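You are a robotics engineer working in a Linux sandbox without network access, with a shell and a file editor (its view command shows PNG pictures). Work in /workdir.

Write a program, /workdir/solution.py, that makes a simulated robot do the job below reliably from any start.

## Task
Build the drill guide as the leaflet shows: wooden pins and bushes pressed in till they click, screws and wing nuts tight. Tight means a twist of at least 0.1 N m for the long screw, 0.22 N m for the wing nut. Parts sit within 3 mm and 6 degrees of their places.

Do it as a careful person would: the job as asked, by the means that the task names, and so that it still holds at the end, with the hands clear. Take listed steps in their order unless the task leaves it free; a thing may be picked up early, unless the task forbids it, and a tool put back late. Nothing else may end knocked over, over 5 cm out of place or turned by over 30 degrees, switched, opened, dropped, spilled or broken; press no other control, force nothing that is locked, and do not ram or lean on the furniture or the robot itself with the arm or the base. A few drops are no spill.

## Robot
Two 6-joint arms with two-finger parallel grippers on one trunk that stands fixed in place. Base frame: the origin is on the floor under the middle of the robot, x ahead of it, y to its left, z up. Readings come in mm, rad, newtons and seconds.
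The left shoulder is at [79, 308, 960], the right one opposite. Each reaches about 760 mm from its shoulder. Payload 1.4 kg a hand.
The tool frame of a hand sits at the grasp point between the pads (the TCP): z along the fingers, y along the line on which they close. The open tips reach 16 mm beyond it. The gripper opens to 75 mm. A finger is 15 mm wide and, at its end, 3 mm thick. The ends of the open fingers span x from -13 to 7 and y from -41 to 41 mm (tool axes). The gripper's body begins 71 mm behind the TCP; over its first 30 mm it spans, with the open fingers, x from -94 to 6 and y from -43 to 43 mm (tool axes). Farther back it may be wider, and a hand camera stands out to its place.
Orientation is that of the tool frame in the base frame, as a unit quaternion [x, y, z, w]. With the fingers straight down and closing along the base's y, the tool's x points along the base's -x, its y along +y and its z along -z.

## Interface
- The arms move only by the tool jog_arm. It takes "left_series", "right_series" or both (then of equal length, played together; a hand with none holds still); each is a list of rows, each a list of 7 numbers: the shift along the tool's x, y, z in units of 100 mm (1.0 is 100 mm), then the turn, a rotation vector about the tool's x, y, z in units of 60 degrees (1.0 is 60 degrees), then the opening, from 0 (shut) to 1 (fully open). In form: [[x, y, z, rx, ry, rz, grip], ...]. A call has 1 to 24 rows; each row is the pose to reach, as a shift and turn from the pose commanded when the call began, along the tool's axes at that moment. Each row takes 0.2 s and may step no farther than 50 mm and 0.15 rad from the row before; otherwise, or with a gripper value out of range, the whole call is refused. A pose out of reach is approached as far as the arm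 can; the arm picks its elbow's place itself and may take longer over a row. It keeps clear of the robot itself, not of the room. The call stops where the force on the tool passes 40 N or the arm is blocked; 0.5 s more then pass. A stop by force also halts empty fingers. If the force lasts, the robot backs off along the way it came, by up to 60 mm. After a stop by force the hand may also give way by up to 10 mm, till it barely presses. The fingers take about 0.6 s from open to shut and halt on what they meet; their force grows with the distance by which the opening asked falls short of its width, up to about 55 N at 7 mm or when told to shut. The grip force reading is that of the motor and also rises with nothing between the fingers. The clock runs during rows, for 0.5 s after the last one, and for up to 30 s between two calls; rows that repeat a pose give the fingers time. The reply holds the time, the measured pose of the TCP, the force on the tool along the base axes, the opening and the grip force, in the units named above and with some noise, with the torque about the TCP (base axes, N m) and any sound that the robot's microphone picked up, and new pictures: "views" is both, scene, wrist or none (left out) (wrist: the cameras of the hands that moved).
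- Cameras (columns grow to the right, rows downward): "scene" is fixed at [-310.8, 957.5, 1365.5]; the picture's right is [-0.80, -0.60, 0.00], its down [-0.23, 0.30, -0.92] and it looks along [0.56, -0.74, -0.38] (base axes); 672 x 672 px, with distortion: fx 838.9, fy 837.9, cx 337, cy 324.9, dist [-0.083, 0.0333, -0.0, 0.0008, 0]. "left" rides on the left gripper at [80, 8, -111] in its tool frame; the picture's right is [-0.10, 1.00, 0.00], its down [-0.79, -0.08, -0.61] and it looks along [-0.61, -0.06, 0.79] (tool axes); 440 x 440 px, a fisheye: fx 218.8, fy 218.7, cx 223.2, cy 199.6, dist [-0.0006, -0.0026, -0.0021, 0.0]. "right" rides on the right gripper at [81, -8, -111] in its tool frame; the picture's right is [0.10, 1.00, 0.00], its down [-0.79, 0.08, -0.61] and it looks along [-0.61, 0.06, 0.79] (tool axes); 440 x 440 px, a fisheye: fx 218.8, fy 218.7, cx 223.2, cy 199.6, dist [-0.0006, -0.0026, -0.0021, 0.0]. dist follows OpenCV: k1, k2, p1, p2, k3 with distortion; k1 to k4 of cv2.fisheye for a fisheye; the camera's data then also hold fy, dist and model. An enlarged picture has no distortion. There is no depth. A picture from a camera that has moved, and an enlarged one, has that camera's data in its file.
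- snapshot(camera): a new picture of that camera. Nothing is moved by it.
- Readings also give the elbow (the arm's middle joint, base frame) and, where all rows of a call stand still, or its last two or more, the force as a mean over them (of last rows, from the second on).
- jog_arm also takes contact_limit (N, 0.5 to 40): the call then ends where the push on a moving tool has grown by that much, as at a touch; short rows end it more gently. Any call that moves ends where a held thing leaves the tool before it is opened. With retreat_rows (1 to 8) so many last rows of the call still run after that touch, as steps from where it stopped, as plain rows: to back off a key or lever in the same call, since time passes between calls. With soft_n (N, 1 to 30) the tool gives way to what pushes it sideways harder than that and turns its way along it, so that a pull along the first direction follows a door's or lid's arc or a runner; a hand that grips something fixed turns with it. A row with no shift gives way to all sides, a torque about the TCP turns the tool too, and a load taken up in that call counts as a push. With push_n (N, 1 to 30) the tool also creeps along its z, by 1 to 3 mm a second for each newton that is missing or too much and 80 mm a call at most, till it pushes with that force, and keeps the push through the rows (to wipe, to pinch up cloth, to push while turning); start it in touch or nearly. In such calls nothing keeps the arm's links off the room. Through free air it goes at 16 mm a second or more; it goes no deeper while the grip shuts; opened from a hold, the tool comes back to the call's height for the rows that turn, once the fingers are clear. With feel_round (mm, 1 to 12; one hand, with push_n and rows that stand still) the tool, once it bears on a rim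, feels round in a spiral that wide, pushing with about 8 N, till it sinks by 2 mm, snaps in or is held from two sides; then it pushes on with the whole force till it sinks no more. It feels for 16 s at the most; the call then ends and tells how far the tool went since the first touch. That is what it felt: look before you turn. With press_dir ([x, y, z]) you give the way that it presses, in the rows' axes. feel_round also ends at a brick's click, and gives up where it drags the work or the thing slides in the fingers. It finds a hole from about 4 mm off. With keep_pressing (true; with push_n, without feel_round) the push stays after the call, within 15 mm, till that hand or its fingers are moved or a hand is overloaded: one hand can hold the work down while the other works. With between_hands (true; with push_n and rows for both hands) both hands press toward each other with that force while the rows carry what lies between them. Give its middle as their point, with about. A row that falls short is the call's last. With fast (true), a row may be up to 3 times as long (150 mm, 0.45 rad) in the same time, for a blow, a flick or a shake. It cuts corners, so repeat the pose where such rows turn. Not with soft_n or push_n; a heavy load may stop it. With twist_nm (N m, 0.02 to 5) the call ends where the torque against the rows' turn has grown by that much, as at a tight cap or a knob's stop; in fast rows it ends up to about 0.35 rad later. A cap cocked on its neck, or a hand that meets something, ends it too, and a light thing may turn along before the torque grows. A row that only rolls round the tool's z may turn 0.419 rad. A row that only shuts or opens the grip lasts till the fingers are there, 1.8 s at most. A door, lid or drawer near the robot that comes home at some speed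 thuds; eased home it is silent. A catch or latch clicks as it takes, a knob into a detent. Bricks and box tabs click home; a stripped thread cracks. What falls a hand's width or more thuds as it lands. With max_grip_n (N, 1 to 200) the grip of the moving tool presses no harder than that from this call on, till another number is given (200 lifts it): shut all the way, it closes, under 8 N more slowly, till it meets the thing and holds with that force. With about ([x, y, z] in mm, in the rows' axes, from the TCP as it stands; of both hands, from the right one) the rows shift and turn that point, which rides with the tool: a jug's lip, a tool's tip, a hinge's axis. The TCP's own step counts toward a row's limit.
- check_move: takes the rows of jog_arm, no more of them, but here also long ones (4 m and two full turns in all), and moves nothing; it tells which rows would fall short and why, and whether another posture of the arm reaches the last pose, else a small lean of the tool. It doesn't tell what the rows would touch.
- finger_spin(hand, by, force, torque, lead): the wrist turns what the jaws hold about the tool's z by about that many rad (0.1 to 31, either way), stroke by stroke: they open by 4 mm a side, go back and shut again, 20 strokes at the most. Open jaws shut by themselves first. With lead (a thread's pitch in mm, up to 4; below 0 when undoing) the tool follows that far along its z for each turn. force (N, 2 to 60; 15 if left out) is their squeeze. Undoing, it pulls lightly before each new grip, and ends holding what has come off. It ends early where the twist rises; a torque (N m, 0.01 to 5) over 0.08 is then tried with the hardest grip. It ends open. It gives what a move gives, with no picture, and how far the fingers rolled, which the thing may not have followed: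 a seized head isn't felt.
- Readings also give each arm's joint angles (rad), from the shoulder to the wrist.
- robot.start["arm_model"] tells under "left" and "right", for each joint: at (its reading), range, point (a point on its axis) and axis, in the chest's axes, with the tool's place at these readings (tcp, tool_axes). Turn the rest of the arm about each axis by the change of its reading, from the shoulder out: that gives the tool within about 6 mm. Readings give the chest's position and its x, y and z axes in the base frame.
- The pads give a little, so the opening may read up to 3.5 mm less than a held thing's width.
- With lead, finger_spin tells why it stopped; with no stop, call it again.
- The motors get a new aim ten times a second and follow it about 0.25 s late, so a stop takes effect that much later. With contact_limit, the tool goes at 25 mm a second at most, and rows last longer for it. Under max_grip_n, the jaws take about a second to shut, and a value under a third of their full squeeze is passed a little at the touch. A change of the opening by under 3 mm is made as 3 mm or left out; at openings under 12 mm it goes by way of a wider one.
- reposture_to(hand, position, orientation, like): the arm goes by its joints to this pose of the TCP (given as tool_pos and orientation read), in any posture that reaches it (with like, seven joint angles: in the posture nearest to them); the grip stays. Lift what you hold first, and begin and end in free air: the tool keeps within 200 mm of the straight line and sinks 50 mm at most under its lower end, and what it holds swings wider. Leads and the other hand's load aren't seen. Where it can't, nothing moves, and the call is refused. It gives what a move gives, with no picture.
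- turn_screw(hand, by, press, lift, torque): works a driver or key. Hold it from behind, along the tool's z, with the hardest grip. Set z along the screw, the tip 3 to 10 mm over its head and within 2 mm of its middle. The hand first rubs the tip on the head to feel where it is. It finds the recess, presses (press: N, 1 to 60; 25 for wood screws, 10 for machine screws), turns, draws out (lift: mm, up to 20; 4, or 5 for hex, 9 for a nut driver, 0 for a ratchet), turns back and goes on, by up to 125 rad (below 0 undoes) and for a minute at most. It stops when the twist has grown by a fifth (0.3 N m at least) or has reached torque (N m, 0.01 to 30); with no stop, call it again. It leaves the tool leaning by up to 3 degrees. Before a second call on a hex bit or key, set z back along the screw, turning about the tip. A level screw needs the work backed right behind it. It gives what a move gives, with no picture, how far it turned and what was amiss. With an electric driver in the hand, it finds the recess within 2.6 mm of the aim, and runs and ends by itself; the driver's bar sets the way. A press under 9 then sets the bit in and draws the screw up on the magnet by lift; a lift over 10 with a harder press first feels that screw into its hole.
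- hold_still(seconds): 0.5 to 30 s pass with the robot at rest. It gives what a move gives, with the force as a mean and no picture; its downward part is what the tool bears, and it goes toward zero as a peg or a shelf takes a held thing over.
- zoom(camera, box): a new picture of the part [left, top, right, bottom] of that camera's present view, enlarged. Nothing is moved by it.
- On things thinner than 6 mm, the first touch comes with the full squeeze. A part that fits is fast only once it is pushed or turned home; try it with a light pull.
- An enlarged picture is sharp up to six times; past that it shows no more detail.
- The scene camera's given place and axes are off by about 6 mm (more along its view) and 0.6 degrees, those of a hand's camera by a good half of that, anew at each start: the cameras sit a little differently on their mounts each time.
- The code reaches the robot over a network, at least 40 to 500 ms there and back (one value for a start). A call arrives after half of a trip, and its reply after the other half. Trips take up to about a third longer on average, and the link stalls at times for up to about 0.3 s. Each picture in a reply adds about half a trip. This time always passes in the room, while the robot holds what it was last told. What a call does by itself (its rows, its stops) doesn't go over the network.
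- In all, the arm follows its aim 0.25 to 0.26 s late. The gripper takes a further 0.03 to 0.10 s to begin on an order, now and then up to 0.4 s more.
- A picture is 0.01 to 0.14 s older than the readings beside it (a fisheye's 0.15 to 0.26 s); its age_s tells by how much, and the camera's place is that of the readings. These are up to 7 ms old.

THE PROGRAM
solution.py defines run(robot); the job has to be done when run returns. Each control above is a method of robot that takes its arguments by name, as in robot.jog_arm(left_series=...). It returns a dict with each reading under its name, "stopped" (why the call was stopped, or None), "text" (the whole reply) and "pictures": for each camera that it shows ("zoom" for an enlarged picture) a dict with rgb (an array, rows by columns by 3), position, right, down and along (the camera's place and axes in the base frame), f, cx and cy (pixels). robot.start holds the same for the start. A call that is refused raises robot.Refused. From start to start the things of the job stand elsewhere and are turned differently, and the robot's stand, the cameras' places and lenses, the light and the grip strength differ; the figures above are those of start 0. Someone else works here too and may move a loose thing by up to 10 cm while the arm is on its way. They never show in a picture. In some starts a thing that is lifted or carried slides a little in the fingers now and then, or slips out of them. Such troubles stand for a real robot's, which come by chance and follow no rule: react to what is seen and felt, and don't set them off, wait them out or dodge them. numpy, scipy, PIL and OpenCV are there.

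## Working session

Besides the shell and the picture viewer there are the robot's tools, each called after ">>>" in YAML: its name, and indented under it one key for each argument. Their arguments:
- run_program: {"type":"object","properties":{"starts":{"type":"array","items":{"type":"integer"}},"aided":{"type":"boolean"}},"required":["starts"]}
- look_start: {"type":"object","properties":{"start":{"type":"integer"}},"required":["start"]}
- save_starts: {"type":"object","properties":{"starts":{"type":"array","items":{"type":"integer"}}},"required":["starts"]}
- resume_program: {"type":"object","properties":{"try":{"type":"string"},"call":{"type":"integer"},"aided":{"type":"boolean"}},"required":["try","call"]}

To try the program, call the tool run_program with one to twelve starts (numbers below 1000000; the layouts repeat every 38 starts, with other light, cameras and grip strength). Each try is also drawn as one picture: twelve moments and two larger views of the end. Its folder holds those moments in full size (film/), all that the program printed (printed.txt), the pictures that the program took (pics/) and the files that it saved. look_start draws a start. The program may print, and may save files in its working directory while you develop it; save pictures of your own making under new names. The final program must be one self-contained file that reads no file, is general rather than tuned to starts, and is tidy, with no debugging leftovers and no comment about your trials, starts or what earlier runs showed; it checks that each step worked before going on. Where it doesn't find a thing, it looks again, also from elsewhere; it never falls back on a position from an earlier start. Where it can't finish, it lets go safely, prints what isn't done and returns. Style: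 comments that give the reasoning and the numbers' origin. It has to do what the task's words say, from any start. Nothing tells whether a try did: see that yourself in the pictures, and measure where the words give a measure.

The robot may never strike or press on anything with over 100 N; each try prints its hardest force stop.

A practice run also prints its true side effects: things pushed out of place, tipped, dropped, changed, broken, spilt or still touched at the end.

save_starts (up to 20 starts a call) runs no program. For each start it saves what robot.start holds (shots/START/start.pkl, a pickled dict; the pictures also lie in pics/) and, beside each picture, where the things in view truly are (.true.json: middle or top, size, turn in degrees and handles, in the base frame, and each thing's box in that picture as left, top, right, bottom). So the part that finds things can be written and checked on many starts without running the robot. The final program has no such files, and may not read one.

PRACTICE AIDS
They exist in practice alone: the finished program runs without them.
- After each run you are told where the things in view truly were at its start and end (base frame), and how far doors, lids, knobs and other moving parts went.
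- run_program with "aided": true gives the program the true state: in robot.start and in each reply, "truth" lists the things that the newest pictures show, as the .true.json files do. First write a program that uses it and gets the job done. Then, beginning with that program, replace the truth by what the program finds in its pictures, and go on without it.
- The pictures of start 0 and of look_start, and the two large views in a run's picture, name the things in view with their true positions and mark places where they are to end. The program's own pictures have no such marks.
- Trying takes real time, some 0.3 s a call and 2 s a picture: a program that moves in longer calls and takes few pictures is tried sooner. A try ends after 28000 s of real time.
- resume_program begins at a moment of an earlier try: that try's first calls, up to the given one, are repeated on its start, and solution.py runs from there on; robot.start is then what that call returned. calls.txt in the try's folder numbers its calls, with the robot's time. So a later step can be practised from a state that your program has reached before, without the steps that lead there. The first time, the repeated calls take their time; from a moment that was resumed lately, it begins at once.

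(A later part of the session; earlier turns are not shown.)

```bash
cd /workdir && cat src/50_cell.py src/55_survey.py
```

```text
# ======================================================================================
# Keeping clear of things
# ======================================================================================

def with_margins(*groups):
    """Rows of (x, y, z, margin, side): side tells which finger a point moves with."""
    return np.vstack([np.c_[points, np.full(len(points), margin), np.full(len(points), side)]
                      for points, margin, side in groups])


# The farther from the fingertips, the less exactly a point's place is known.
SHUT = finger_pieces(0)
HAND_SKIN = with_margins((skin(SHUT[0], 3), 0, -1), (skin(SHUT[3], 3), 0, 1),
                         *[(skin(SHUT[i], 7), margin, side) for i, margin, side in ((1, 1.5, -1), (2, 4, -1), (4, 1.5, 1), (5, 4, 1))],
                         *[(skin(piece, 11), 5, 0) for piece in HAND_PIECES + CAMERA_PIECES])
FINGER_SKIN = HAND_SKIN[HAND_SKIN[:, 4] != 0]
BODY_SKIN = np.vstack([skin(piece, 45) for piece in (HAND_PIECES[0], CAMERA_PIECES[0])])
WRIST_SKIN = with_margins((skin(block((-40, 112), (-38, 38), (-40, 88)), 16), 10, 0))  # on the wrist pitch link


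def finger_points(opening):
    return FINGER_SKIN[:, :3] + np.outer(FINGER_SKIN[:, 4], Y * opening / 2)


class Thing:
    """A loose part: what kind it is, where it lies and, once it is built in, its seat."""

    def __init__(self, kind, T):
        self.kind, self.solid, self.pose, self.seat = kind, SOLIDS[kind], T, None
        self.lost = False  # then the pose is only a guess
        self.clicked = False
        self.failures = 0  # tries that came to nothing since it was last put down elsewhere

    @property
    def middle(self):
        return place(self.pose, self.solid.middle)

    @property
    def pieces(self):
        return [place(self.pose, corners) for corners in self.solid.parts]


class Obstacles:
    """Convex pieces standing on the bench."""

    FIXED = [(faces_of(piece), piece) for piece in SUPPORTS + FURNITURE]

    def __init__(self, things, fixed=True):
        self.pieces = self.FIXED * fixed + [(faces @ inverse(thing.pose), place(thing.pose, corners)) for thing in things
                                            for faces, corners in zip(thing.solid.pieces, thing.solid.parts)]
        self.low, self.high = (np.reshape([bound(corners, 0) for _, corners in self.pieces], (-1, 3)) for bound in (np.min, np.max))

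    def heights(self):
        """A map of the tops, with a cell for 2 mm, that starts at x = 0 and y = -800."""
        heights = np.zeros((500, 800), np.float32)
        for i in np.argsort(self.high[:, 2]):
            cells = np.int32(self.pieces[i][1][:, 1::-1] / 2 + (400, 0))
            cv2.fillConvexPoly(heights, cv2.convexHull(cells), self.high[i, 2])
        return heights

    def under_body(self, tools):
        """A quick test, for a stack of tool poses, that nothing reaches up to the hand's body."""
        x, y, z = np.moveaxis(tools[:, :3, :3] @ BODY_SKIN.T + tools[:, :3, 3:], 1, 0)
        return (z > self.heights[np.clip(x // 2, 0, 499).astype(int), np.clip(y // 2 + 400, 0, 799).astype(int)] + 3).all(1)

    def clearance(self, points, margins=0.0, enough=12.0):
        """The least room that the points have beyond their margins, counted up to `enough`."""
        margins = np.broadcast_to(margins, len(points))
        reach = enough + margins.max()
        across = np.ascontiguousarray(points.T)
        low, high = self.low[:, :, None] - reach, self.high[:, :, None] + reach
        for i in np.nonzero(((low[..., 0] < across.max(1)) & (high[..., 0] > across.min(1))).all(1))[0]:
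            near, faces = ((across > low[i]) & (across < high[i])).all(0), self.pieces[i][0]
            if near.any():
                enough = min(enough, ((faces[:, :3] @ across[:, near] + faces[:, 3:]).max(0) - margins[near]).min())
        return enough

    def around(self, arm, T, opening, load=None):
        """The room round a hand at T, and round the points (tool frame) of what it carries."""
        points = HAND_SKIN[:, :3] + np.outer(HAND_SKIN[:, 4], Y * opening / 2)
        wrist = shifted(chain(joints_for(shifted(T, -arm.base())))[3], arm.base())
        room = min(self.clearance(place(T, points), HAND_SKIN[:, 3]),
                   self.clearance(place(wrist, WRIST_SKIN[:, :3]), WRIST_SKIN[:, 3]))
        if T[0, 3] - arm.base()[0] < 290:
            room = min(room, arm.off_body(T) - 3)
        return room if load is None else min(room, self.clearance(place(T, load)))


class Cell:
    """The two arms and all that is known of the bench."""

    def __init__(self, robot):
        latest = dict(robot.start)
        self.left, self.right = self.arms = [Arm(robot, name, latest) for name in ("left", "right")]
        self.things = []
        self.lane = []  # convex pieces: the board's way, which is to be kept free

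    def all(self, kind):
        return [thing for thing in self.things if thing.kind == kind]

    @property
    def board(self):
        return self.all("board")[0]

    def loose(self):
        """The small parts that are not built in."""
        return [thing for thing in self.things if not thing.seat and thing.kind not in SLABS]

    def on_board(self):
        """The board, what is built onto it and what lies on it."""
        def rides(thing):
            local = place(inverse(self.board.pose), thing.middle)
            return thing.seat or (abs(local[:2]) < self.board.solid.high[:2]).all() and local[2] > 21

        return [thing for thing in self.things if thing is self.board or rides(thing)]

    def move(self, thing, T):
        """Takes up a new pose of a thing. If it is part of the work, all of the work goes with it."""
        change = T @ inverse(thing.pose)
        for other in self.on_board() if thing is self.board or thing.seat else [thing]:
            other.pose = change @ other.pose

    def obstacles(self, *without):
        held = [arm.held for arm in self.arms]
        return Obstacles([thing for thing in self.things if thing not in held + list(without)])

    def other(self, arm):
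        return self.right if arm is self.left else self.left

    def home(self, arm):
        """Up and to its own side, where the arm is out of the other one's way."""
        return pose(arm.base() + (215, 40 * arm.side + 35, 20), hand_axes(0, 0))

    def park(self, arm):
        if gap(arm.pose(), self.home(arm))[0] > 25:
            self.travel(arm, self.home(arm), alone=False)

    def route(self, arm, start, goal):
        """Poses from start to goal: up, across by the joints, and down; as low as is free.

        Returns the roomiest way that was tried, and by how much (mm) its room falls short.
        """
        obstacles = self.obstacles()
        load = arm.held and place(arm.hold, arm.held.solid.skin)

        def room(T):
            return obstacles.around(arm, T, arm.opening, load) if arm.slack(T) > 0 else -50

        def raised(T, height, pull):
            """Far out it has to be drawn in to get up, and close to the robot pushed out."""
            inward = unit((arm.base() - T[:3, 3]) * (1, 1, 0))
            return shifted(T, Z * max(height - T[2, 3], 0) + inward * pull * (1 if T[0, 3] > arm.errors[0] + 380 else -0.6))

        def straight(A, B):
            count = int(np.ceil(gap(A, B)[0] / 15))
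            return [blend(A, B, (i + 1) / count) for i in range(count)]

        least = [min(6, room(T) - 0.5) for T in (start, goal)]
        lowest, best = min(start[2, 3], goal[2, 3]), (None, np.inf)
        for rise, pull in sorted(itertools.product((0, 25, 50, 80, 120, 170, 230), (0, 25, 60, 120)), key=sum):
            up, down = (raised(T, lowest + rise, pull) for T in (start, goal))
            a, b = arm.joints(up), arm.joints(down)
            count = int(np.ceil(max(abs(b - a) @ (500, 500, 400, 220, 170, 45) / 45, abs(b - a).sum() / 0.17, 1)))
            across = [arm.true_pose(chain(a + (b - a) * (i + 1) / count)[-1]) for i in range(count)]
            legs = straight(start, up), across, straight(down, goal)
            needs, lack = (least[0], 6 if count > 2 else min(least), least[1]), 0.0
            for T, need in ((T, need) for leg, need in zip(legs, needs) for T in leg):
                lack = max(lack, need - room(T))
                if lack >= best[1]:
                    break
            else:
                best = [T for leg in legs for T in leg], lack
            if best[1] == 0:
                break
        return best

    def spread(self, arm, opening):
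        """Sets the opening for the next move, once the fingers are clear of what lies between and beside them."""
        obstacles = self.obstacles()
        swept = np.vstack([finger_points(width) for width in np.linspace(arm.opening, opening, 5)])
        for _ in range(3):
            if abs(opening - arm.opening) < 3 or obstacles.clearance(place(arm.pose(), swept)) > 5:
                break
            arm.rise(8)
        arm.opening = opening

    def travel(self, arm, goal, opening=None, alone=True):
        if alone:
            self.park(self.other(arm))
        if opening is not None:
            self.spread(arm, opening)
        for _ in range(3):
            poses, lack = self.route(arm, arm.pose(), goal)
            if lack > 0:
                there, back = self.route(arm, arm.pose(), self.home(arm)), self.route(arm, self.home(arm), goal)
                if max(there[1], back[1]) < lack:
                    poses, lack = there[0] + back[0], max(there[1], back[1])
            if lack > 4:
                raise Trouble(f"no free way for the {arm.name} hand")
            stopped = arm.follow(poses)
            if not stopped:
                return
        raise Trouble(f"the {arm.name} arm was stopped on its way: {stopped}")

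    def viewpoint(self, arm, x, y, z, yaw, lean):
        """The asked pose, or one drawn back and leant forward till it is free and in reach.

        All of the hand stays 20 mm over the studs, the tallest of the things that may not be known yet.
        """
        obstacles = self.obstacles()
        for back in range(0, 200, 15):
            inward = unit((arm.base() - (x, y, z)) * (1, 1, 0))
            T = pose((x, y, z + back / 4) + back * inward, hand_axes(yaw, lean + back / 8))
            T = shifted(T, Z * max(MAT + 70 - lowest_of_hand(T[None], 75)[0], 0))
            if arm.slack(T) > 0.08 and obstacles.around(arm, T, 75) >= 12:
                return T
        return None


# ======================================================================================
# The survey: where the arms stand, and how their readings are off
# ======================================================================================

# Hand poses (x, y, z, yaw, lean) that between them see all the mat from some 200 mm, and
# that spread each joint over the angles at which it will work.
VIEWPOINTS = {
    "left": [(410, 330, 850, 15, 0), (500, 340, 850, -10, 22), (440, 228, 830, 90, -28), (440, 190, 870, 75, 25),
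             (505, 200, 845, 0, 18), (400, 228, 825, 0, 48), (400, 170, 850, -10, -5), (470, 200, 825, -60, 45),
             (440, 200, 880, -95, -25), (510, 70, 850, -20, 20), (400, 20, 850, -25, 5), (430, -30, 825, -110, -25),
             (450, 40, 870, -80, 30), (470, -20, 870, -35, 22), (560, -40, 825, -40, 35)],
    "right": [(400, -470, 850, -15, 0), (520, -460, 850, 0, 20), (480, -420, 825, -10, 45), (515, -340, 850, 10, 15),
              (400, -330, 850, 15, 0), (400, -250, 825, 0, 48), (440, -170, 880, -70, 30), (440, -150, 830, -90, -28),
              (400, -200, 880, 80, -15), (560, -200, 825, 20, 35), (530, -160, 870, 5, 30), (410, -90, 860, 30, 5),
              (450, -20, 870, 25, 20), (400, 60, 870, 55, 10), (440, 200, 830, 70, 35)],
}


def adjust(arms, sightings, poses):
    """Fits the arms' errors, and the flat poses of the loose things, to all sightings at once.

    A sighting is (view, name, points, pixels, normals, weights): points of the thing `name`
    (one in `poses`, the "bench" or the "hand") were seen at these pixels, measured along the
    normals. The spread of the errors is the prior. Returns the median miss in pixels.
    """
    size = len(ERROR_SPREAD)
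    first = {key: i * size for i, key in enumerate(arms)}
    first.update({name: len(arms) * size + 3 * i for i, name in enumerate(poses)})
    prior = np.diag(np.r_[np.ones(len(arms) * size), np.full(3 * len(poses), 1e-6)])
    for i in range(2 * len(arms) - 2):  # both arms stand on one trunk: their feet shift alike, within 8 mm
        prior[np.ix_([i, size + i], [i, size + i])] += (ERROR_SPREAD[i] / 8) ** 2 * np.array([[1, -1], [-1, 1]])
    nudges = [flat_pose(*step[:2], 0, step[2] / 100) for step in 0.001 * np.eye(3)]
    for _ in range(8):
        errors = np.concatenate([arm.errors / ERROR_SPREAD for arm in arms] + [np.zeros(3 * len(poses))])
        normal_matrix, gradient, misses, cameras = prior.copy(), prior @ errors, [], {}
        for view, name, points, pixels, normals, weights in sightings:
            if view not in cameras:
                varied = view.arm.errors + 0.001 * np.eye(size + 1, size, -1) * ERROR_SPREAD
                cameras[view] = [inverse((np.eye(4) if name == "hand" else view.arm.flange(view.q, view.torques, e))
                                         @ view.arm.mount @ view.arm.seat(e)) for e in varied]
            T = poses.get(name, np.eye(4))
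            variants = [back @ T for back in cameras[view]] + [cameras[view][0] @ T @ nudge for nudge in nudges]
            miss, *others = (((project(view.lens, place(V, points)) - pixels) * normals).sum(1) for V in variants)
            slope = np.zeros((len(miss), len(prior)))
            slope[:, first[view.arm]:first[view.arm] + size] = (others[:size] - miss).T / 0.001
            if name in poses:
                slope[:, first[name]:first[name] + 3] = (others[size:] - miss).T / 0.001
            trust = weights / np.sqrt(1 + (miss / 0.5) ** 2)  # a far miss is likely a mismatch
            normal_matrix += slope.T * trust @ slope
            gradient += slope.T * trust @ miss
            misses.append(miss)
        change = -np.linalg.solve(normal_matrix, gradient)
        for arm in arms:
            arm.errors = arm.errors + change[first[arm]:first[arm] + size] * ERROR_SPREAD
        for name in poses:
            x, y, yaw = change[first[name]:first[name] + 3]
            poses[name] = poses[name] @ flat_pose(x, y, 0, yaw / 100)
    return np.median(abs(np.concatenate(misses)))


def hole_sighting(view, name, holes, pixels):
    """Hole centres as a sighting: each is measured across and down the picture."""
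    return (view, name, np.repeat(holes, 2, 0), np.repeat(pixels, 2, 0),
            np.tile(np.eye(2), (len(holes), 1)), np.full(2 * len(holes), 4.0))


def find_bench(cell):
    """Looks for the racks from above all tall things; that tells roughly where the arms stand."""
    arm = cell.left
    for x, y in ((400, 230), (440, 300), (350, 130), (440, 130), (350, 350)):
        arm.follow(arm.line(pose((x, y, 965), hand_axes(0, 3)), 40), wait=3)
        view = arm.snapshot()
        found = find_pattern(view, dark_spots(view), RACK_HOLES, RACK_HOLES[0, 2], 7, yaw_limit=0.5)
        if found:
            adjust([arm], [hole_sighting(view, "bench", *found[1:])], {})
            cell.right.errors[:2] = arm.errors[:2]
            return
    raise Trouble("the racks are nowhere to be seen")


def commonest(poses):
    """The pose that most of the others agree with."""
    return max(poses, key=lambda A: sum(gap(A, B)[0] < 25 and gap(A, B)[1] < 0.2 for B in poses))


def find_slab(views, kind):
    """The rough pose of the board (pale wood) or the fence (dark wood), from a plan of its colour."""
    solid = SOLIDS[kind]
    red, green, blue = cv2.GaussianBlur(mosaic(views, MAT + 20)[0], (0, 0), 1.5).transpose(2, 0, 1)
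    if kind == "board":
        likely = (red - blue > 0.12) & (red - green < 0.3) & (green > 0.1)
    else:
        likely = (red - green > 0.12) & (red - green < 0.65) & (green < 0.05)
    likely = cv2.resize((likely & (PLAN_Y < 330)).astype(np.float32), None, fx=0.5, fy=0.5, interpolation=cv2.INTER_AREA)
    x, y = np.mgrid[-200:201:2, -200:201:2]
    best = []
    for yaw in np.radians(np.arange(-45, 45, 1.5)):
        beyond = np.maximum(abs(x * np.cos(yaw) + y * np.sin(yaw)) - solid.high[0],
                            abs(y * np.cos(yaw) - x * np.sin(yaw)) - solid.high[1])
        template = np.where(beyond < 0, 1, np.where(beyond < 14, -0.8, 0)).astype(np.float32)
        score = cv2.filter2D(likely, -1, template, borderType=cv2.BORDER_CONSTANT) / (beyond < 0).sum()
        i, j = np.unravel_index(score.argmax(), score.shape)
        best.append((score[i, j], PLAN_X[2 * i], PLAN_Y[2 * j], MAT, yaw))
    return flat_pose(*max(best)[1:]) if max(best)[0] > 0.3 else None


def settle_slab(kind, T, views):
    """A slab's pose from a rough one, and how well the pictures bear it out."""
    guesses = [T @ flat_pose(0, 0, 0, yaw) for yaw in np.radians(np.arange(-5, 5.1, 1))]
    T = search(SOLIDS[kind], guesses, views, grid(16, 2), most=200)[0]
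    return fit(SOLIDS[kind], T, views, freedom((5 * X, 5 * Y), (0.03 * Z,)), 3)


def edge_sightings(view, poses, rough):
    """Matches the edges of all big things. rough: first shift the whole scene onto the picture."""
    solids = {"bench": (BENCH, np.eye(4)), **{name: (SOLIDS[name], T) for name, T in poses.items()}}
    offset = np.eye(4)
    if rough:
        scene = Solid.joined(solids.values())
        scene.middle = view.eye + 180 * view.pose[:3, 2]
        offset = search(scene, [offset], [view], grid(24, 2, *view.pose[:3, :2].T), most=400)[0]
        offset = fit(scene, offset, [view], freedom(4 * np.eye(3), 0.02 * np.eye(3)), 4)[0]
    sightings = []
    for name, (solid, T) in solids.items():
        cover = [(other, offset @ there) for other, there in solids.values() if other is not solid]
        points, normals = visible_edges(solid, offset @ T, view, cover, 400)
        near = view.scale(place(T, points)) > 0.6
        points, normals = points[near], normals[near]
        if len(points) >= 8:
            pixels = view.pixels(place(offset @ T, points))
            way, worth = nearest_edges(view, pixels, normals, 1.5)
            sightings.append((view, name, points, pixels + way[:, None] * normals, normals, 0.7 * worth ** 2))
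    return sightings


def finger_sightings(arm):
    """The fingertips at two openings: the known way between them tells how far off they are."""
    sightings, offset = [], np.eye(4)
    for opening in (14, 45, 75):
        # Their rounded corners make the tips look shorter than they are.
        tips = Solid([piece - (0.7, 0, 2.5) for piece in finger_pieces(arm.grip(opening))[::3]], spacing=0.6)
        tips.samples = tips.samples[tips.samples[:, 2] > -6]
        view = arm.close_up(place(arm.pose(), tips.samples[:, :3]), 8)
        T = search(tips, [view.tool @ offset], [view], grid(2 if sightings else 10, 0.7, *view.pose[:3, :2].T), None)[0]
        T, support = fit(tips, T, [view], freedom(4 * np.eye(3)), 2, None)
        if support < 0.4:
            raise Trouble(f"the {arm.name} camera does not show its fingertips")
        offset = inverse(view.tool) @ T
        points, normals = visible_edges(tips, T, view, None)
        pixels = view.pixels(place(T, points))
        way, worth = nearest_edges(view, pixels, normals, 1.5)
        sightings.append((view, "hand", points, pixels + way[:, None] * normals, normals, worth ** 2))
    return sightings


def tour(cell, arms=None):
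    """Pictures from all over the mat."""
    views = []
    for arm in arms or cell.arms:
        for viewpoint in VIEWPOINTS[arm.name]:
            T = cell.viewpoint(arm, *viewpoint)
            if T is not None:
                cell.travel(arm, T, 75)
                views.append(arm.snapshot())
    return views


def survey(cell):
    """Takes pictures all over the mat, and of the fingertips against the pale board."""
    find_bench(cell)
    views, fingers = [], []
    for arm in cell.arms:
        views += tour(cell, [arm])
        cell.travel(arm, cell.viewpoint(arm, 500, 60 * arm.side - 112, 850, -25 * arm.side, 15))
        fingers += finger_sightings(arm)
    return views, fingers


def calibrate(cell, views, fingers):
    """Calibrates both arms: first on the patterns of holes, then on all edges of the big things.

    Returns the poses of board, fence and plate.
    """
    sightings, plates = [], []
    for view in views:
        spots = dark_spots(view)
        racks = find_pattern(view, spots, RACK_HOLES, RACK_HOLES[0, 2], 7, yaw_limit=0.3)
        plate = find_pattern(view, spots, PLATE_HOLES, MAT + 12, 9)
        if racks and np.linalg.norm(place(racks[0], RACK_HOLES[5, :3]) - RACK_HOLES[5, :3]) < 60:
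            sightings.append(hole_sighting(view, "bench", *racks[1:]))
        if plate:
            sightings.append(hole_sighting(view, "plate", *plate[1:]))
            plates.append(plate[0])
    poses = {"plate": commonest(plates)} if plates else {}
    adjust(cell.arms, sightings + fingers, poses)
    for view in views:
        view.update()
    for kind in ("board", "fence"):
        T = find_slab(views, kind)
        if T is not None:
            poses[kind] = settle_slab(kind, T, views)[0]
    for rough in (True, True, False, False):
        sightings = [sighting for view in views for sighting in edge_sightings(view, poses, rough)]
        miss = adjust(cell.arms, sightings + fingers, poses)
        for view in views:
            view.update()
    note("calibrated", miss, cell.left.errors[:3], cell.right.errors[:3])
    return poses
```

```bash
cd /workdir && cat src/45_fit.py src/20_bench.py dev/ex.py; cat build.py
```

```text
# ======================================================================================
# Fitting shapes to the edges in pictures
# ======================================================================================

def edge_field(view):
    """Per pixel, the 2 x 2 tensor of the squared colour gradient, in units of the grain.

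    Dividing by the local brightness makes an edge as strong in the hand's shadow as in the
    light. Hue counts more than brightness, as a shadow on the grey mat has no edge in it.
    """
    if view.field is None:
        red, green, blue = view.rgb.astype(np.float32).transpose(2, 0, 1)
        grey, size = (red + green + blue) / 3, 0.7 if view.lens.get("model") == "fisheye" else 1.2
        planes = [cv2.GaussianBlur(grey, (0, 0), size)]
        planes += [1.5 * cv2.GaussianBlur(channel - green, (0, 0), 1.3 * size) for channel in (red, blue)]
        gx, gy = (np.array([cv2.Sobel(plane, -1, *order) for plane in planes]) for order in ((1, 0), (0, 1)))
        field = np.array([(gx * gx).sum(0), (gx * gy).sum(0), (gy * gy).sum(0)])
        field /= (cv2.GaussianBlur(grey, (0, 0), 8 * size) + 25) ** 2
        view.field = field / max(np.median((field[0] + field[2])[40:180, 60:380]), 1e-4)
    return view.field


def edge_strength(view, pixels, normals):
    """How much more the colour changes across a line than along it."""
    xx, xy, yy = (map_coordinates(plane, np.moveaxis(pixels, -1, 0)[::-1], order=1) for plane in edge_field(view))
    nx, ny = normals[..., 0], normals[..., 1]
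    across = np.maximum(xx * nx * nx + 2 * xy * nx * ny + yy * ny * ny, 0)
    return np.maximum(np.sqrt(across) - 0.7 * np.sqrt(np.maximum(xx + yy - across, 0)), 0)


def credit(strength):
    """0 for grain, towards 1 for a clear edge, so that one bright edge cannot outvote the rest."""
    return strength ** 2 / (strength ** 2 + 2.5 ** 2)


def visible_edges(solid, T, view, cover=(), most=260):
    """Edge points in the solid's frame, and their normals in the picture.

    cover: (solid, pose) pairs that may stand in front. None: not even the hand does.
    """
    points, along = solid.edges(place(inverse(T), view.eye))
    keep = view.shows(place(T, points), None if cover is None else 0.6)
    for other, there in cover or ():
        back = inverse(there)
        keep &= ~screened(place(back @ T, points), place(back, view.eye), other.pieces, 0.05)
    keep = np.nonzero(keep)[0]
    keep = keep[::len(keep) // most + 1]
    tangent = unit(view.pixels(place(T, points[keep] + 0.1 * along[keep])) - view.pixels(place(T, points[keep])))
    return points[keep], tangent[:, ::-1] * (1, -1)


def freedom(shifts=(), turns=()):
    """Ways in which a pose is uncertain: shifts (mm) and turns (rad), each as long as its spread."""
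    return np.array([np.r_[v, 0, 0, 0] for v in shifts] + [np.r_[0, 0, 0, v] for v in turns])


def nearest_edges(view, pixels, normals, span):
    """For each pixel, the way along its normal to the best edge within about `span`, and its worth."""
    steps = np.linspace(-1.5, 1.5, 25) * span
    profile = edge_strength(view, pixels[:, None] + steps[:, None] * normals[:, None], normals[:, None])
    before, here, after = profile[:, :-2], profile[:, 1:-1], profile[:, 2:]
    worth = credit(here) * (here >= np.maximum(before, after)) * np.exp(-0.5 * (steps[1:-1] / span) ** 2)
    pick = np.arange(len(pixels)), worth.argmax(1)
    nudge = 0.5 * (after - before)[pick] / np.maximum((2 * here - before - after)[pick], 1e-6)
    return steps[1:-1][pick[1]] + np.clip(nudge, -1, 1) * (steps[1] - steps[0]), worth[pick]


def fit(solid, T, views, free, reach=2.0, cover=(), pivot=None):
    """Moves a solid, within `free`, till its edges lie on those of the pictures.

    reach is how far off (mm) the edges may be at first. Returns the pose and the share of
    its visible edges that the pictures bear out.
    """
    centre = place(T, solid.middle) if pivot is None else pivot
    amounts, support = np.zeros(len(free)), 0.0

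    def moved(u):
        twist = u @ free
        return shifted(swung(T, centre, twist[3:]), twist[:3])

    for width in np.geomspace(reach, min(reach, 0.35), 7):
        now = moved(amounts)
        nudged = [moved(amounts + 0.01 * step) for step in np.eye(len(free))]
        slopes, offsets, weights, worths = [], [], [], []
        for view in views:
            points, normals = visible_edges(solid, now, view, cover)
            if len(points) >= 8:
                pixels, span = view.pixels(place(now, points)), max(width * view.scale(centre), 1.2)
                offset, worth = nearest_edges(view, pixels, normals, span)
                slope = [((view.pixels(place(other, points)) - pixels) * normals).sum(1) / 0.01 for other in nudged]
                slopes.append(np.array(slope).T / span)
                offsets.append(offset / span)
                # Neighbouring samples share their errors: a picture counts as 60 of them.
                weights.append(9 * worth * min(1, 60 / len(points)))
                worths.append(worth)
        if not slopes:
            return T, 0.0
        slope, offset, weight = np.vstack(slopes), np.concatenate(offsets), np.concatenate(weights)
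        change = np.zeros(len(free))
        for _ in range(4):
            trust = weight / (1 + 6 * (offset - slope @ change) ** 2)
            change = np.linalg.solve(slope.T * trust @ slope + np.eye(len(free)), slope.T * trust @ offset - amounts)
        amounts, support = amounts + change, np.concatenate(worths).mean()
    return moved(amounts), support


def edge_maps(view, blur):
    """Edge credit for eight directions of the normal, widened by `blur` pixels."""
    xx, xy, yy = edge_field(view)
    maps = []
    for angle in np.arange(8) * np.pi / 8:
        nx, ny = np.float32(np.cos(angle)), np.float32(np.sin(angle))
        across = np.maximum(xx * nx * nx + 2 * xy * nx * ny + yy * ny * ny, 0)
        strength = np.maximum(np.sqrt(across) - np.sqrt(np.maximum(xx + yy - across, 0)), 0)
        maps.append(cv2.GaussianBlur(credit(strength), (0, 0), blur))
    return np.array(maps)


def search(solid, guesses, views, shifts, cover=(), keep=3, most=90):
    """Scores each guessed pose at each shift by the edges under it. Returns the best, one per guess."""
    step = np.sort(np.linalg.norm(shifts - shifts[0], axis=1))[1]
    maps = [edge_maps(view, max(0.6, 0.45 * step * view.scale(place(guesses[0], solid.middle)))) for view in views]
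    results = []
    for T in guesses:
        scores = np.zeros(len(shifts))
        for view, field in zip(views, maps):
            points, normals = visible_edges(solid, T, view, cover, most)
            if len(points) >= 8:
                there = place(T, points)
                pixels = view.pixels(there)
                slopes = np.array([view.pixels(there + axis) - pixels for axis in np.eye(3)])
                pixels = np.rint(pixels + np.tensordot(shifts, slopes, 1)).astype(int)
                pixels = np.clip(pixels, 0, np.array(field.shape[:0:-1]) - 1)
                bins = np.rint(np.arctan2(normals[:, 1], normals[:, 0]) * 8 / np.pi).astype(int) % 8
                scores += field[bins, pixels[..., 1], pixels[..., 0]].sum(1) / max(len(points), 30)
        results.append((scores.max() / len(views), shifted(T, shifts[scores.argmax()])))
    return [T for _, T in sorted(results, key=lambda result: -result[0])[:keep]]


def grid(reach, step, first=X, second=Y):
    steps = np.arange(-np.ceil(reach / step), np.ceil(reach / step) + 1) * step
    return np.array([a * first + b * second for a in steps for b in steps if np.hypot(a, b) <= reach + step])


def view_grid(view, point, reach, step, rise):
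    """Shifts that move a point evenly over the picture, each the likeliest one that does so.

    rise: how uncertain the point's height is, for 1 mm that its place is.
    """
    ray = unit(point - view.eye)
    across = unit(np.cross(ray, view.pose[:3, 1]) * (1, 1, 0))
    upward = unit(np.cross(across, ray))
    likeliest = upward * (1, 1, rise ** 2)
    return grid(reach, step, across, likeliest / (likeliest @ upward))


# ======================================================================================
# The bench and its parts, measured from pictures
# ======================================================================================
# All places are in the bench's frame, which is tied to the wooden racks that are fixed on
# the mat: x away from the robot, y to its left, z up from the floor. Where each arm stands
# in this frame is part of its calibration.

MAT = 742.0
TABLE = 730.0
MAT_X, MAT_Y = (320.0, 860.0), (-562.0, 338.0)

# Holes as (x, y, z, diameter), in the frame of what they are drilled in.
RACK_HOLES = np.array([(405, 168 + 40 * i, 756, 13) for i in range(4)]
                      + [(460, 188 + 40 * i, 756, 13) for i in range(3)]
                      + [(525, 162, 758, 6), (525, 204, 758, 6)], float)
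BOARD_HOLES = np.array([(40, y, 21, d) for y, d in ((-80, 6), (-48, 10), (48, 10), (80, 6))], float)
PLATE_HOLES = np.array([(-13, 32 * i, 12, 12.2) for i in range(-3, 4)]
                       + [(10, y, 12, d) for y, d in ((-80, 6.8), (-48, 10.6), (48, 10.6), (80, 6.8))]
                       + [(11, 0, 12, 8.6)], float)
FENCE_HOLES = np.array([(0, y, 20, d) for y, d in ((-80, 6.6), (-48, 10.6), (48, 10.6), (80, 6.6))], float)


def rings(holes):
    return [(*hole, 1) for hole in holes]


# Each part has its origin in the middle of its lowest face, and z pointing up as built in.
WING = ((6.3, 1.7), (11.5, 3.7), (19.2, 13.9), (19.2, 19.8), (12.7, 20.9), (6.7, 11.4))  # (radius, height)
BUSH = [lathe((8.2, 0), (9.3, 0.8), (9.3, 2.3)), lathe((12, 2.3), (12, 10)), lathe((18, 10), (18, 21))]
SOLIDS = {
    "board": Solid([block((-65, 65), (-180, 180), (3, 21))]
                   + [lathe((8, 21), (8, 49.2), (6.4, 50), y=y) for y in (-155, 155)], rings(BOARD_HOLES), 2.5),
    "fence": Solid([block((-15, 15), (-180, 180), (0, 20))], rings(FENCE_HOLES), 2.5),
    "plate": Solid([block((-25, 25), (-114, 114), (0, 12))], rings(PLATE_HOLES), 2.5),
    "pin": Solid([lathe((7, 0), (10, 2.5), (10, 41.5), (7, 44))]),
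    "screw": Solid([lathe((4.4, 0), (6, 0.8), (6, 38)), lathe((11, 38), (11, 41), (9, 42))]),
    "blue bush": Solid(BUSH, [(0, 0, 21, 5.7, 1), (0, 0, 0, 5.7, -1)]),
    "red bush": Solid(BUSH, [(0, 0, 21, 7.7, 1), (0, 0, 0, 7.7, -1)]),
    "stop block": Solid([block((-24.5, 24.5), (-18, 18), (0, 20))], [(0, 0, 20, 9.8, 1), (0, 0, 0, 9.8, -1)]),
    "washer": Solid([lathe((24, 0), (24, 2))], [(0, 0, 2, 8.4, 1)]),
    "wing nut": Solid([lathe((15.8, 0), (15.8, 10.5))]
                      + [np.array([(x, side * r, z) for r, z in WING for x in (-1.9, 1.9)]) for side in (-1, 1)],
                      [(0, 0, 10.5, 8.6, 1), (0, 0, 0, 8.6, -1)]),
    "index pin": Solid([lathe((6.4, 0), (8, 0.8), (8, 10)), lathe((12, 10), (12, 24)),
                        lathe((20, 24), (20, 37), (12, 41))]),
}

WEIGHTS = {"fence": 1.5, "plate": 3.0}  # N; the other parts are too light to make the arm sag

PIN_PLACES = [(525, 246, MAT), (525, 288, MAT)]
WASHER_PLACES = [(475, -362, 752), (475, -422, 752)]
SUPPORTS = [block((312, 1000), (-570, 1200), (690, TABLE)), block(MAT_X, MAT_Y, (TABLE, MAT))]
RACKS = [block((391, 419), (148, 308), (MAT, 756)), block((446, 474), (168, 288), (MAT, 756)),
         block((511, 539), (100, 308), (MAT, 758))]
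FURNITURE = RACKS + [
    *[lathe((14, MAT), (14, z), x=x, y=y) for x, y, z in WASHER_PLACES],  # the washers' pegs
    *[lathe((7, z), (7, z + 8), x=x, y=y) for x, y, z in WASHER_PLACES],
    block((625, 685), (118, 318), (MAT, 812)),  # the tool stand and its two drivers, which turn at a touch
    lathe((44, 812), (44, 955), x=655, y=178),
    lathe((68, 812), (68, 1005), x=655, y=260),
    np.vstack([block((665, 900), (-325, 100), (MAT,)), block((770, 900), (-325, 100), (1030,))]),  # the leaflet
    block((560, 657), (343, 454), (TABLE, 752)),  # the tray and the other kit behind it
    block((680, 900), (330, 480), (TABLE, 900)),
    block((-200, 1000), (-800, -595), (0, 1500)),  # the wall
]
RACK_SHAPES = Solid(RACKS, spacing=10)
BENCH = Solid(RACKS + [block(MAT_X, MAT_Y, (TABLE, MAT))] + [lathe((24, z), (24, z + 2), x=x, y=y) for x, y, z in WASHER_PLACES],
              rings(RACK_HOLES), 4)


"""dev-only: restore a saved cell in a resumed run; notes go to the printout and to picture sheets"""
import sys,time,pickle; sys.path.insert(0,'/workdir/dev')
import main
from main import *
from rec import *
from dbg import draw,sheet
np.set_printoptions(precision=1,suppress=True,linewidth=170)
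IMS=[]; STATE={'quiet':()}
def note(*what):
    out=[]; pics=[]
    for w in what:
        if isinstance(w,Cell): keep(w,'s%s'%what[1],quiet=True); out.append('t=%.0f cpu=%.0f'%(w.left.latest['time'],time.process_time()))
        elif isinstance(w,list) and len(w) and isinstance(w[0],View): pass
        elif isinstance(w,tuple) and len(w) and isinstance(w[0],View): pics.append(w)
        elif isinstance(w,(float,np.floating)): out.append('%.2f'%w)
        else: out.append(str(w))
    r=STATE.get('r'); line=f"[{r.n if r else ''}] "+' '.join(out)
    for w in pics:
        items=[(w[i],w[i+1],c) for i,c in zip(range(1,len(w),2),((0,255,0),(255,0,255),(0,255,255)))]
        IMS.append(cv2.resize(draw(w[0],items,text=line[:50]),(440,440))); line+=f' #{len(IMS)-1}'
        cv2.imwrite(f'n{len(IMS)-1:03d}.jpg',IMS[-1][...,::-1]); 
        if STATE.get('views') and len(w)>1:
            v=copy.copy(w[0]); v.field=None; v.arm=None; pickle.dump((what[:2] if isinstance(what[1],str) else what[:1],v,w[2]),open(f'v{len(IMS)-1:03d}.pk','wb'))
        if STATE.get('lean'): IMS[-1]=None
    if r: r.log.write('  NOTE '+line+'\n'); r.log.flush()
    if str(what[0]) not in STATE['quiet']: print(line)
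main.note=note
def restore(robot,path,n=None):
    d=pickle.load(open(path,'rb')); cell=d['cell']; r=Rec(robot,n or d['n']); STATE['r']=r
    pad(cell)
    latest=cell.left.latest; latest.update(robot.start)
    for a in cell.arms:
        a.robot=r; a.latest=latest; a.free=getattr(a,"free",0.); a.heard=""; a.span=a.width()
        if n or not d.get('aims'): a.anchor()
    for t in cell.things: t.failures=getattr(t,"failures",0); t.lost=getattr(t,"lost",False); t.solid=SOLIDS[t.kind]; t.seat=getattr(t,'seat',None); t.pose=pose(t.pose[:3,3],Rotation.from_matrix(t.pose[:3,:3]).as_matrix())
    return cell,r,d
def keep(cell,name,quiet=False,**kw):
    r=cell.left.robot; lat=cell.left.latest; pics=lat.pop('pictures',None); save(dict(cell=cell,n=r.n,aims=True,**kw),name+'.pk')
    if not quiet: note('state',name,'call',r.n)
def desc(T): return np.r_[T[:3,3],np.degrees(turn_vector(T))]
def extra(arm):
    t=arm.latest['text']; return [l[:110] for l in t.split('\n') if not l.startswith(('left_','right_','chest','time','left joints','right joints','stops so far'))]
def kinds(cell,kind): return [t for t in cell.things if t.kind==kind]
def load_view(arm,stem,width=28):
    import json
    d=json.load(open(stem+'.json')); d['rgb']=cv2.imread(stem+'.png')[...,::-1].copy(); arm.latest[f'{arm.name}_gripper_width']=width
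    if 'dist' not in d and 'zoom' not in stem: d={**arm.lens,**d}
    return View(arm,d)
def unpickle(path):
    d=pickle.load(open(path,'rb'))
    for t in d['cell'].things: t.solid=SOLIDS[t.kind]; t.failures=0; t.lost=False
    pad(d["cell"])
    return d
def pad(cell):
    cell.lane=getattr(cell,'lane',[])
    for t in cell.things: t.clicked=getattr(t,'clicked',False); t.seat=getattr(t,'seat',None)
    for a in cell.arms: a.free=getattr(a,'free',0.); a.heard=''; a.held=getattr(a,'held',None)
    for a in cell.arms: a.errors=np.r_[a.errors,np.zeros(len(ERROR_SPREAD)-len(a.errors))]

QUIET=('lower','slide','push','in hand','work','look','stroke','state','pressed','high','plan','grip','felt','hop','pushed','wiggled','caught','HEARD','stock','pulled','calibrated','DONE')
def whole(robot,quiet=QUIET):
    """the whole job with a log"""
    r=Rec(robot); STATE.update(r=r,quiet=quiet,lean=True); main.print=lambda *a:note('SAY',*a) if not str(a[0]).startswith('Trouble') else None
    try: main.run(r)
    finally: note('END','t=%.0f cpu=%.0f'%(r.time,time.process_time()))
def onward(robot,path,quiet=QUIET,last=19):
    """the rest of the job from a kept state"""
    cell,r,d=restore(robot,path); STATE.update(quiet=quiet,lean=True); main.print=lambda *a:None
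    for i,seat in enumerate(SEATS[:last+1]):
        if i<=int(os.path.basename(path)[1:-3]): continue
        if i in(0,4): persist(cell,r,bring_board)
        if not persist(cell,r,build_in,seat): break
        note('DONE',i,seat.kind,cell)
    for t in cell.things: t.lost=False
    persist(cell,r,stand_clear); note('END',i)
import glob,sys
src=''.join(open(f).read() for f in sorted(glob.glob('/workdir/src/[0-9]*.py')))
open('/workdir/dev/main.py','w').write(src.rstrip()+'\n')
```

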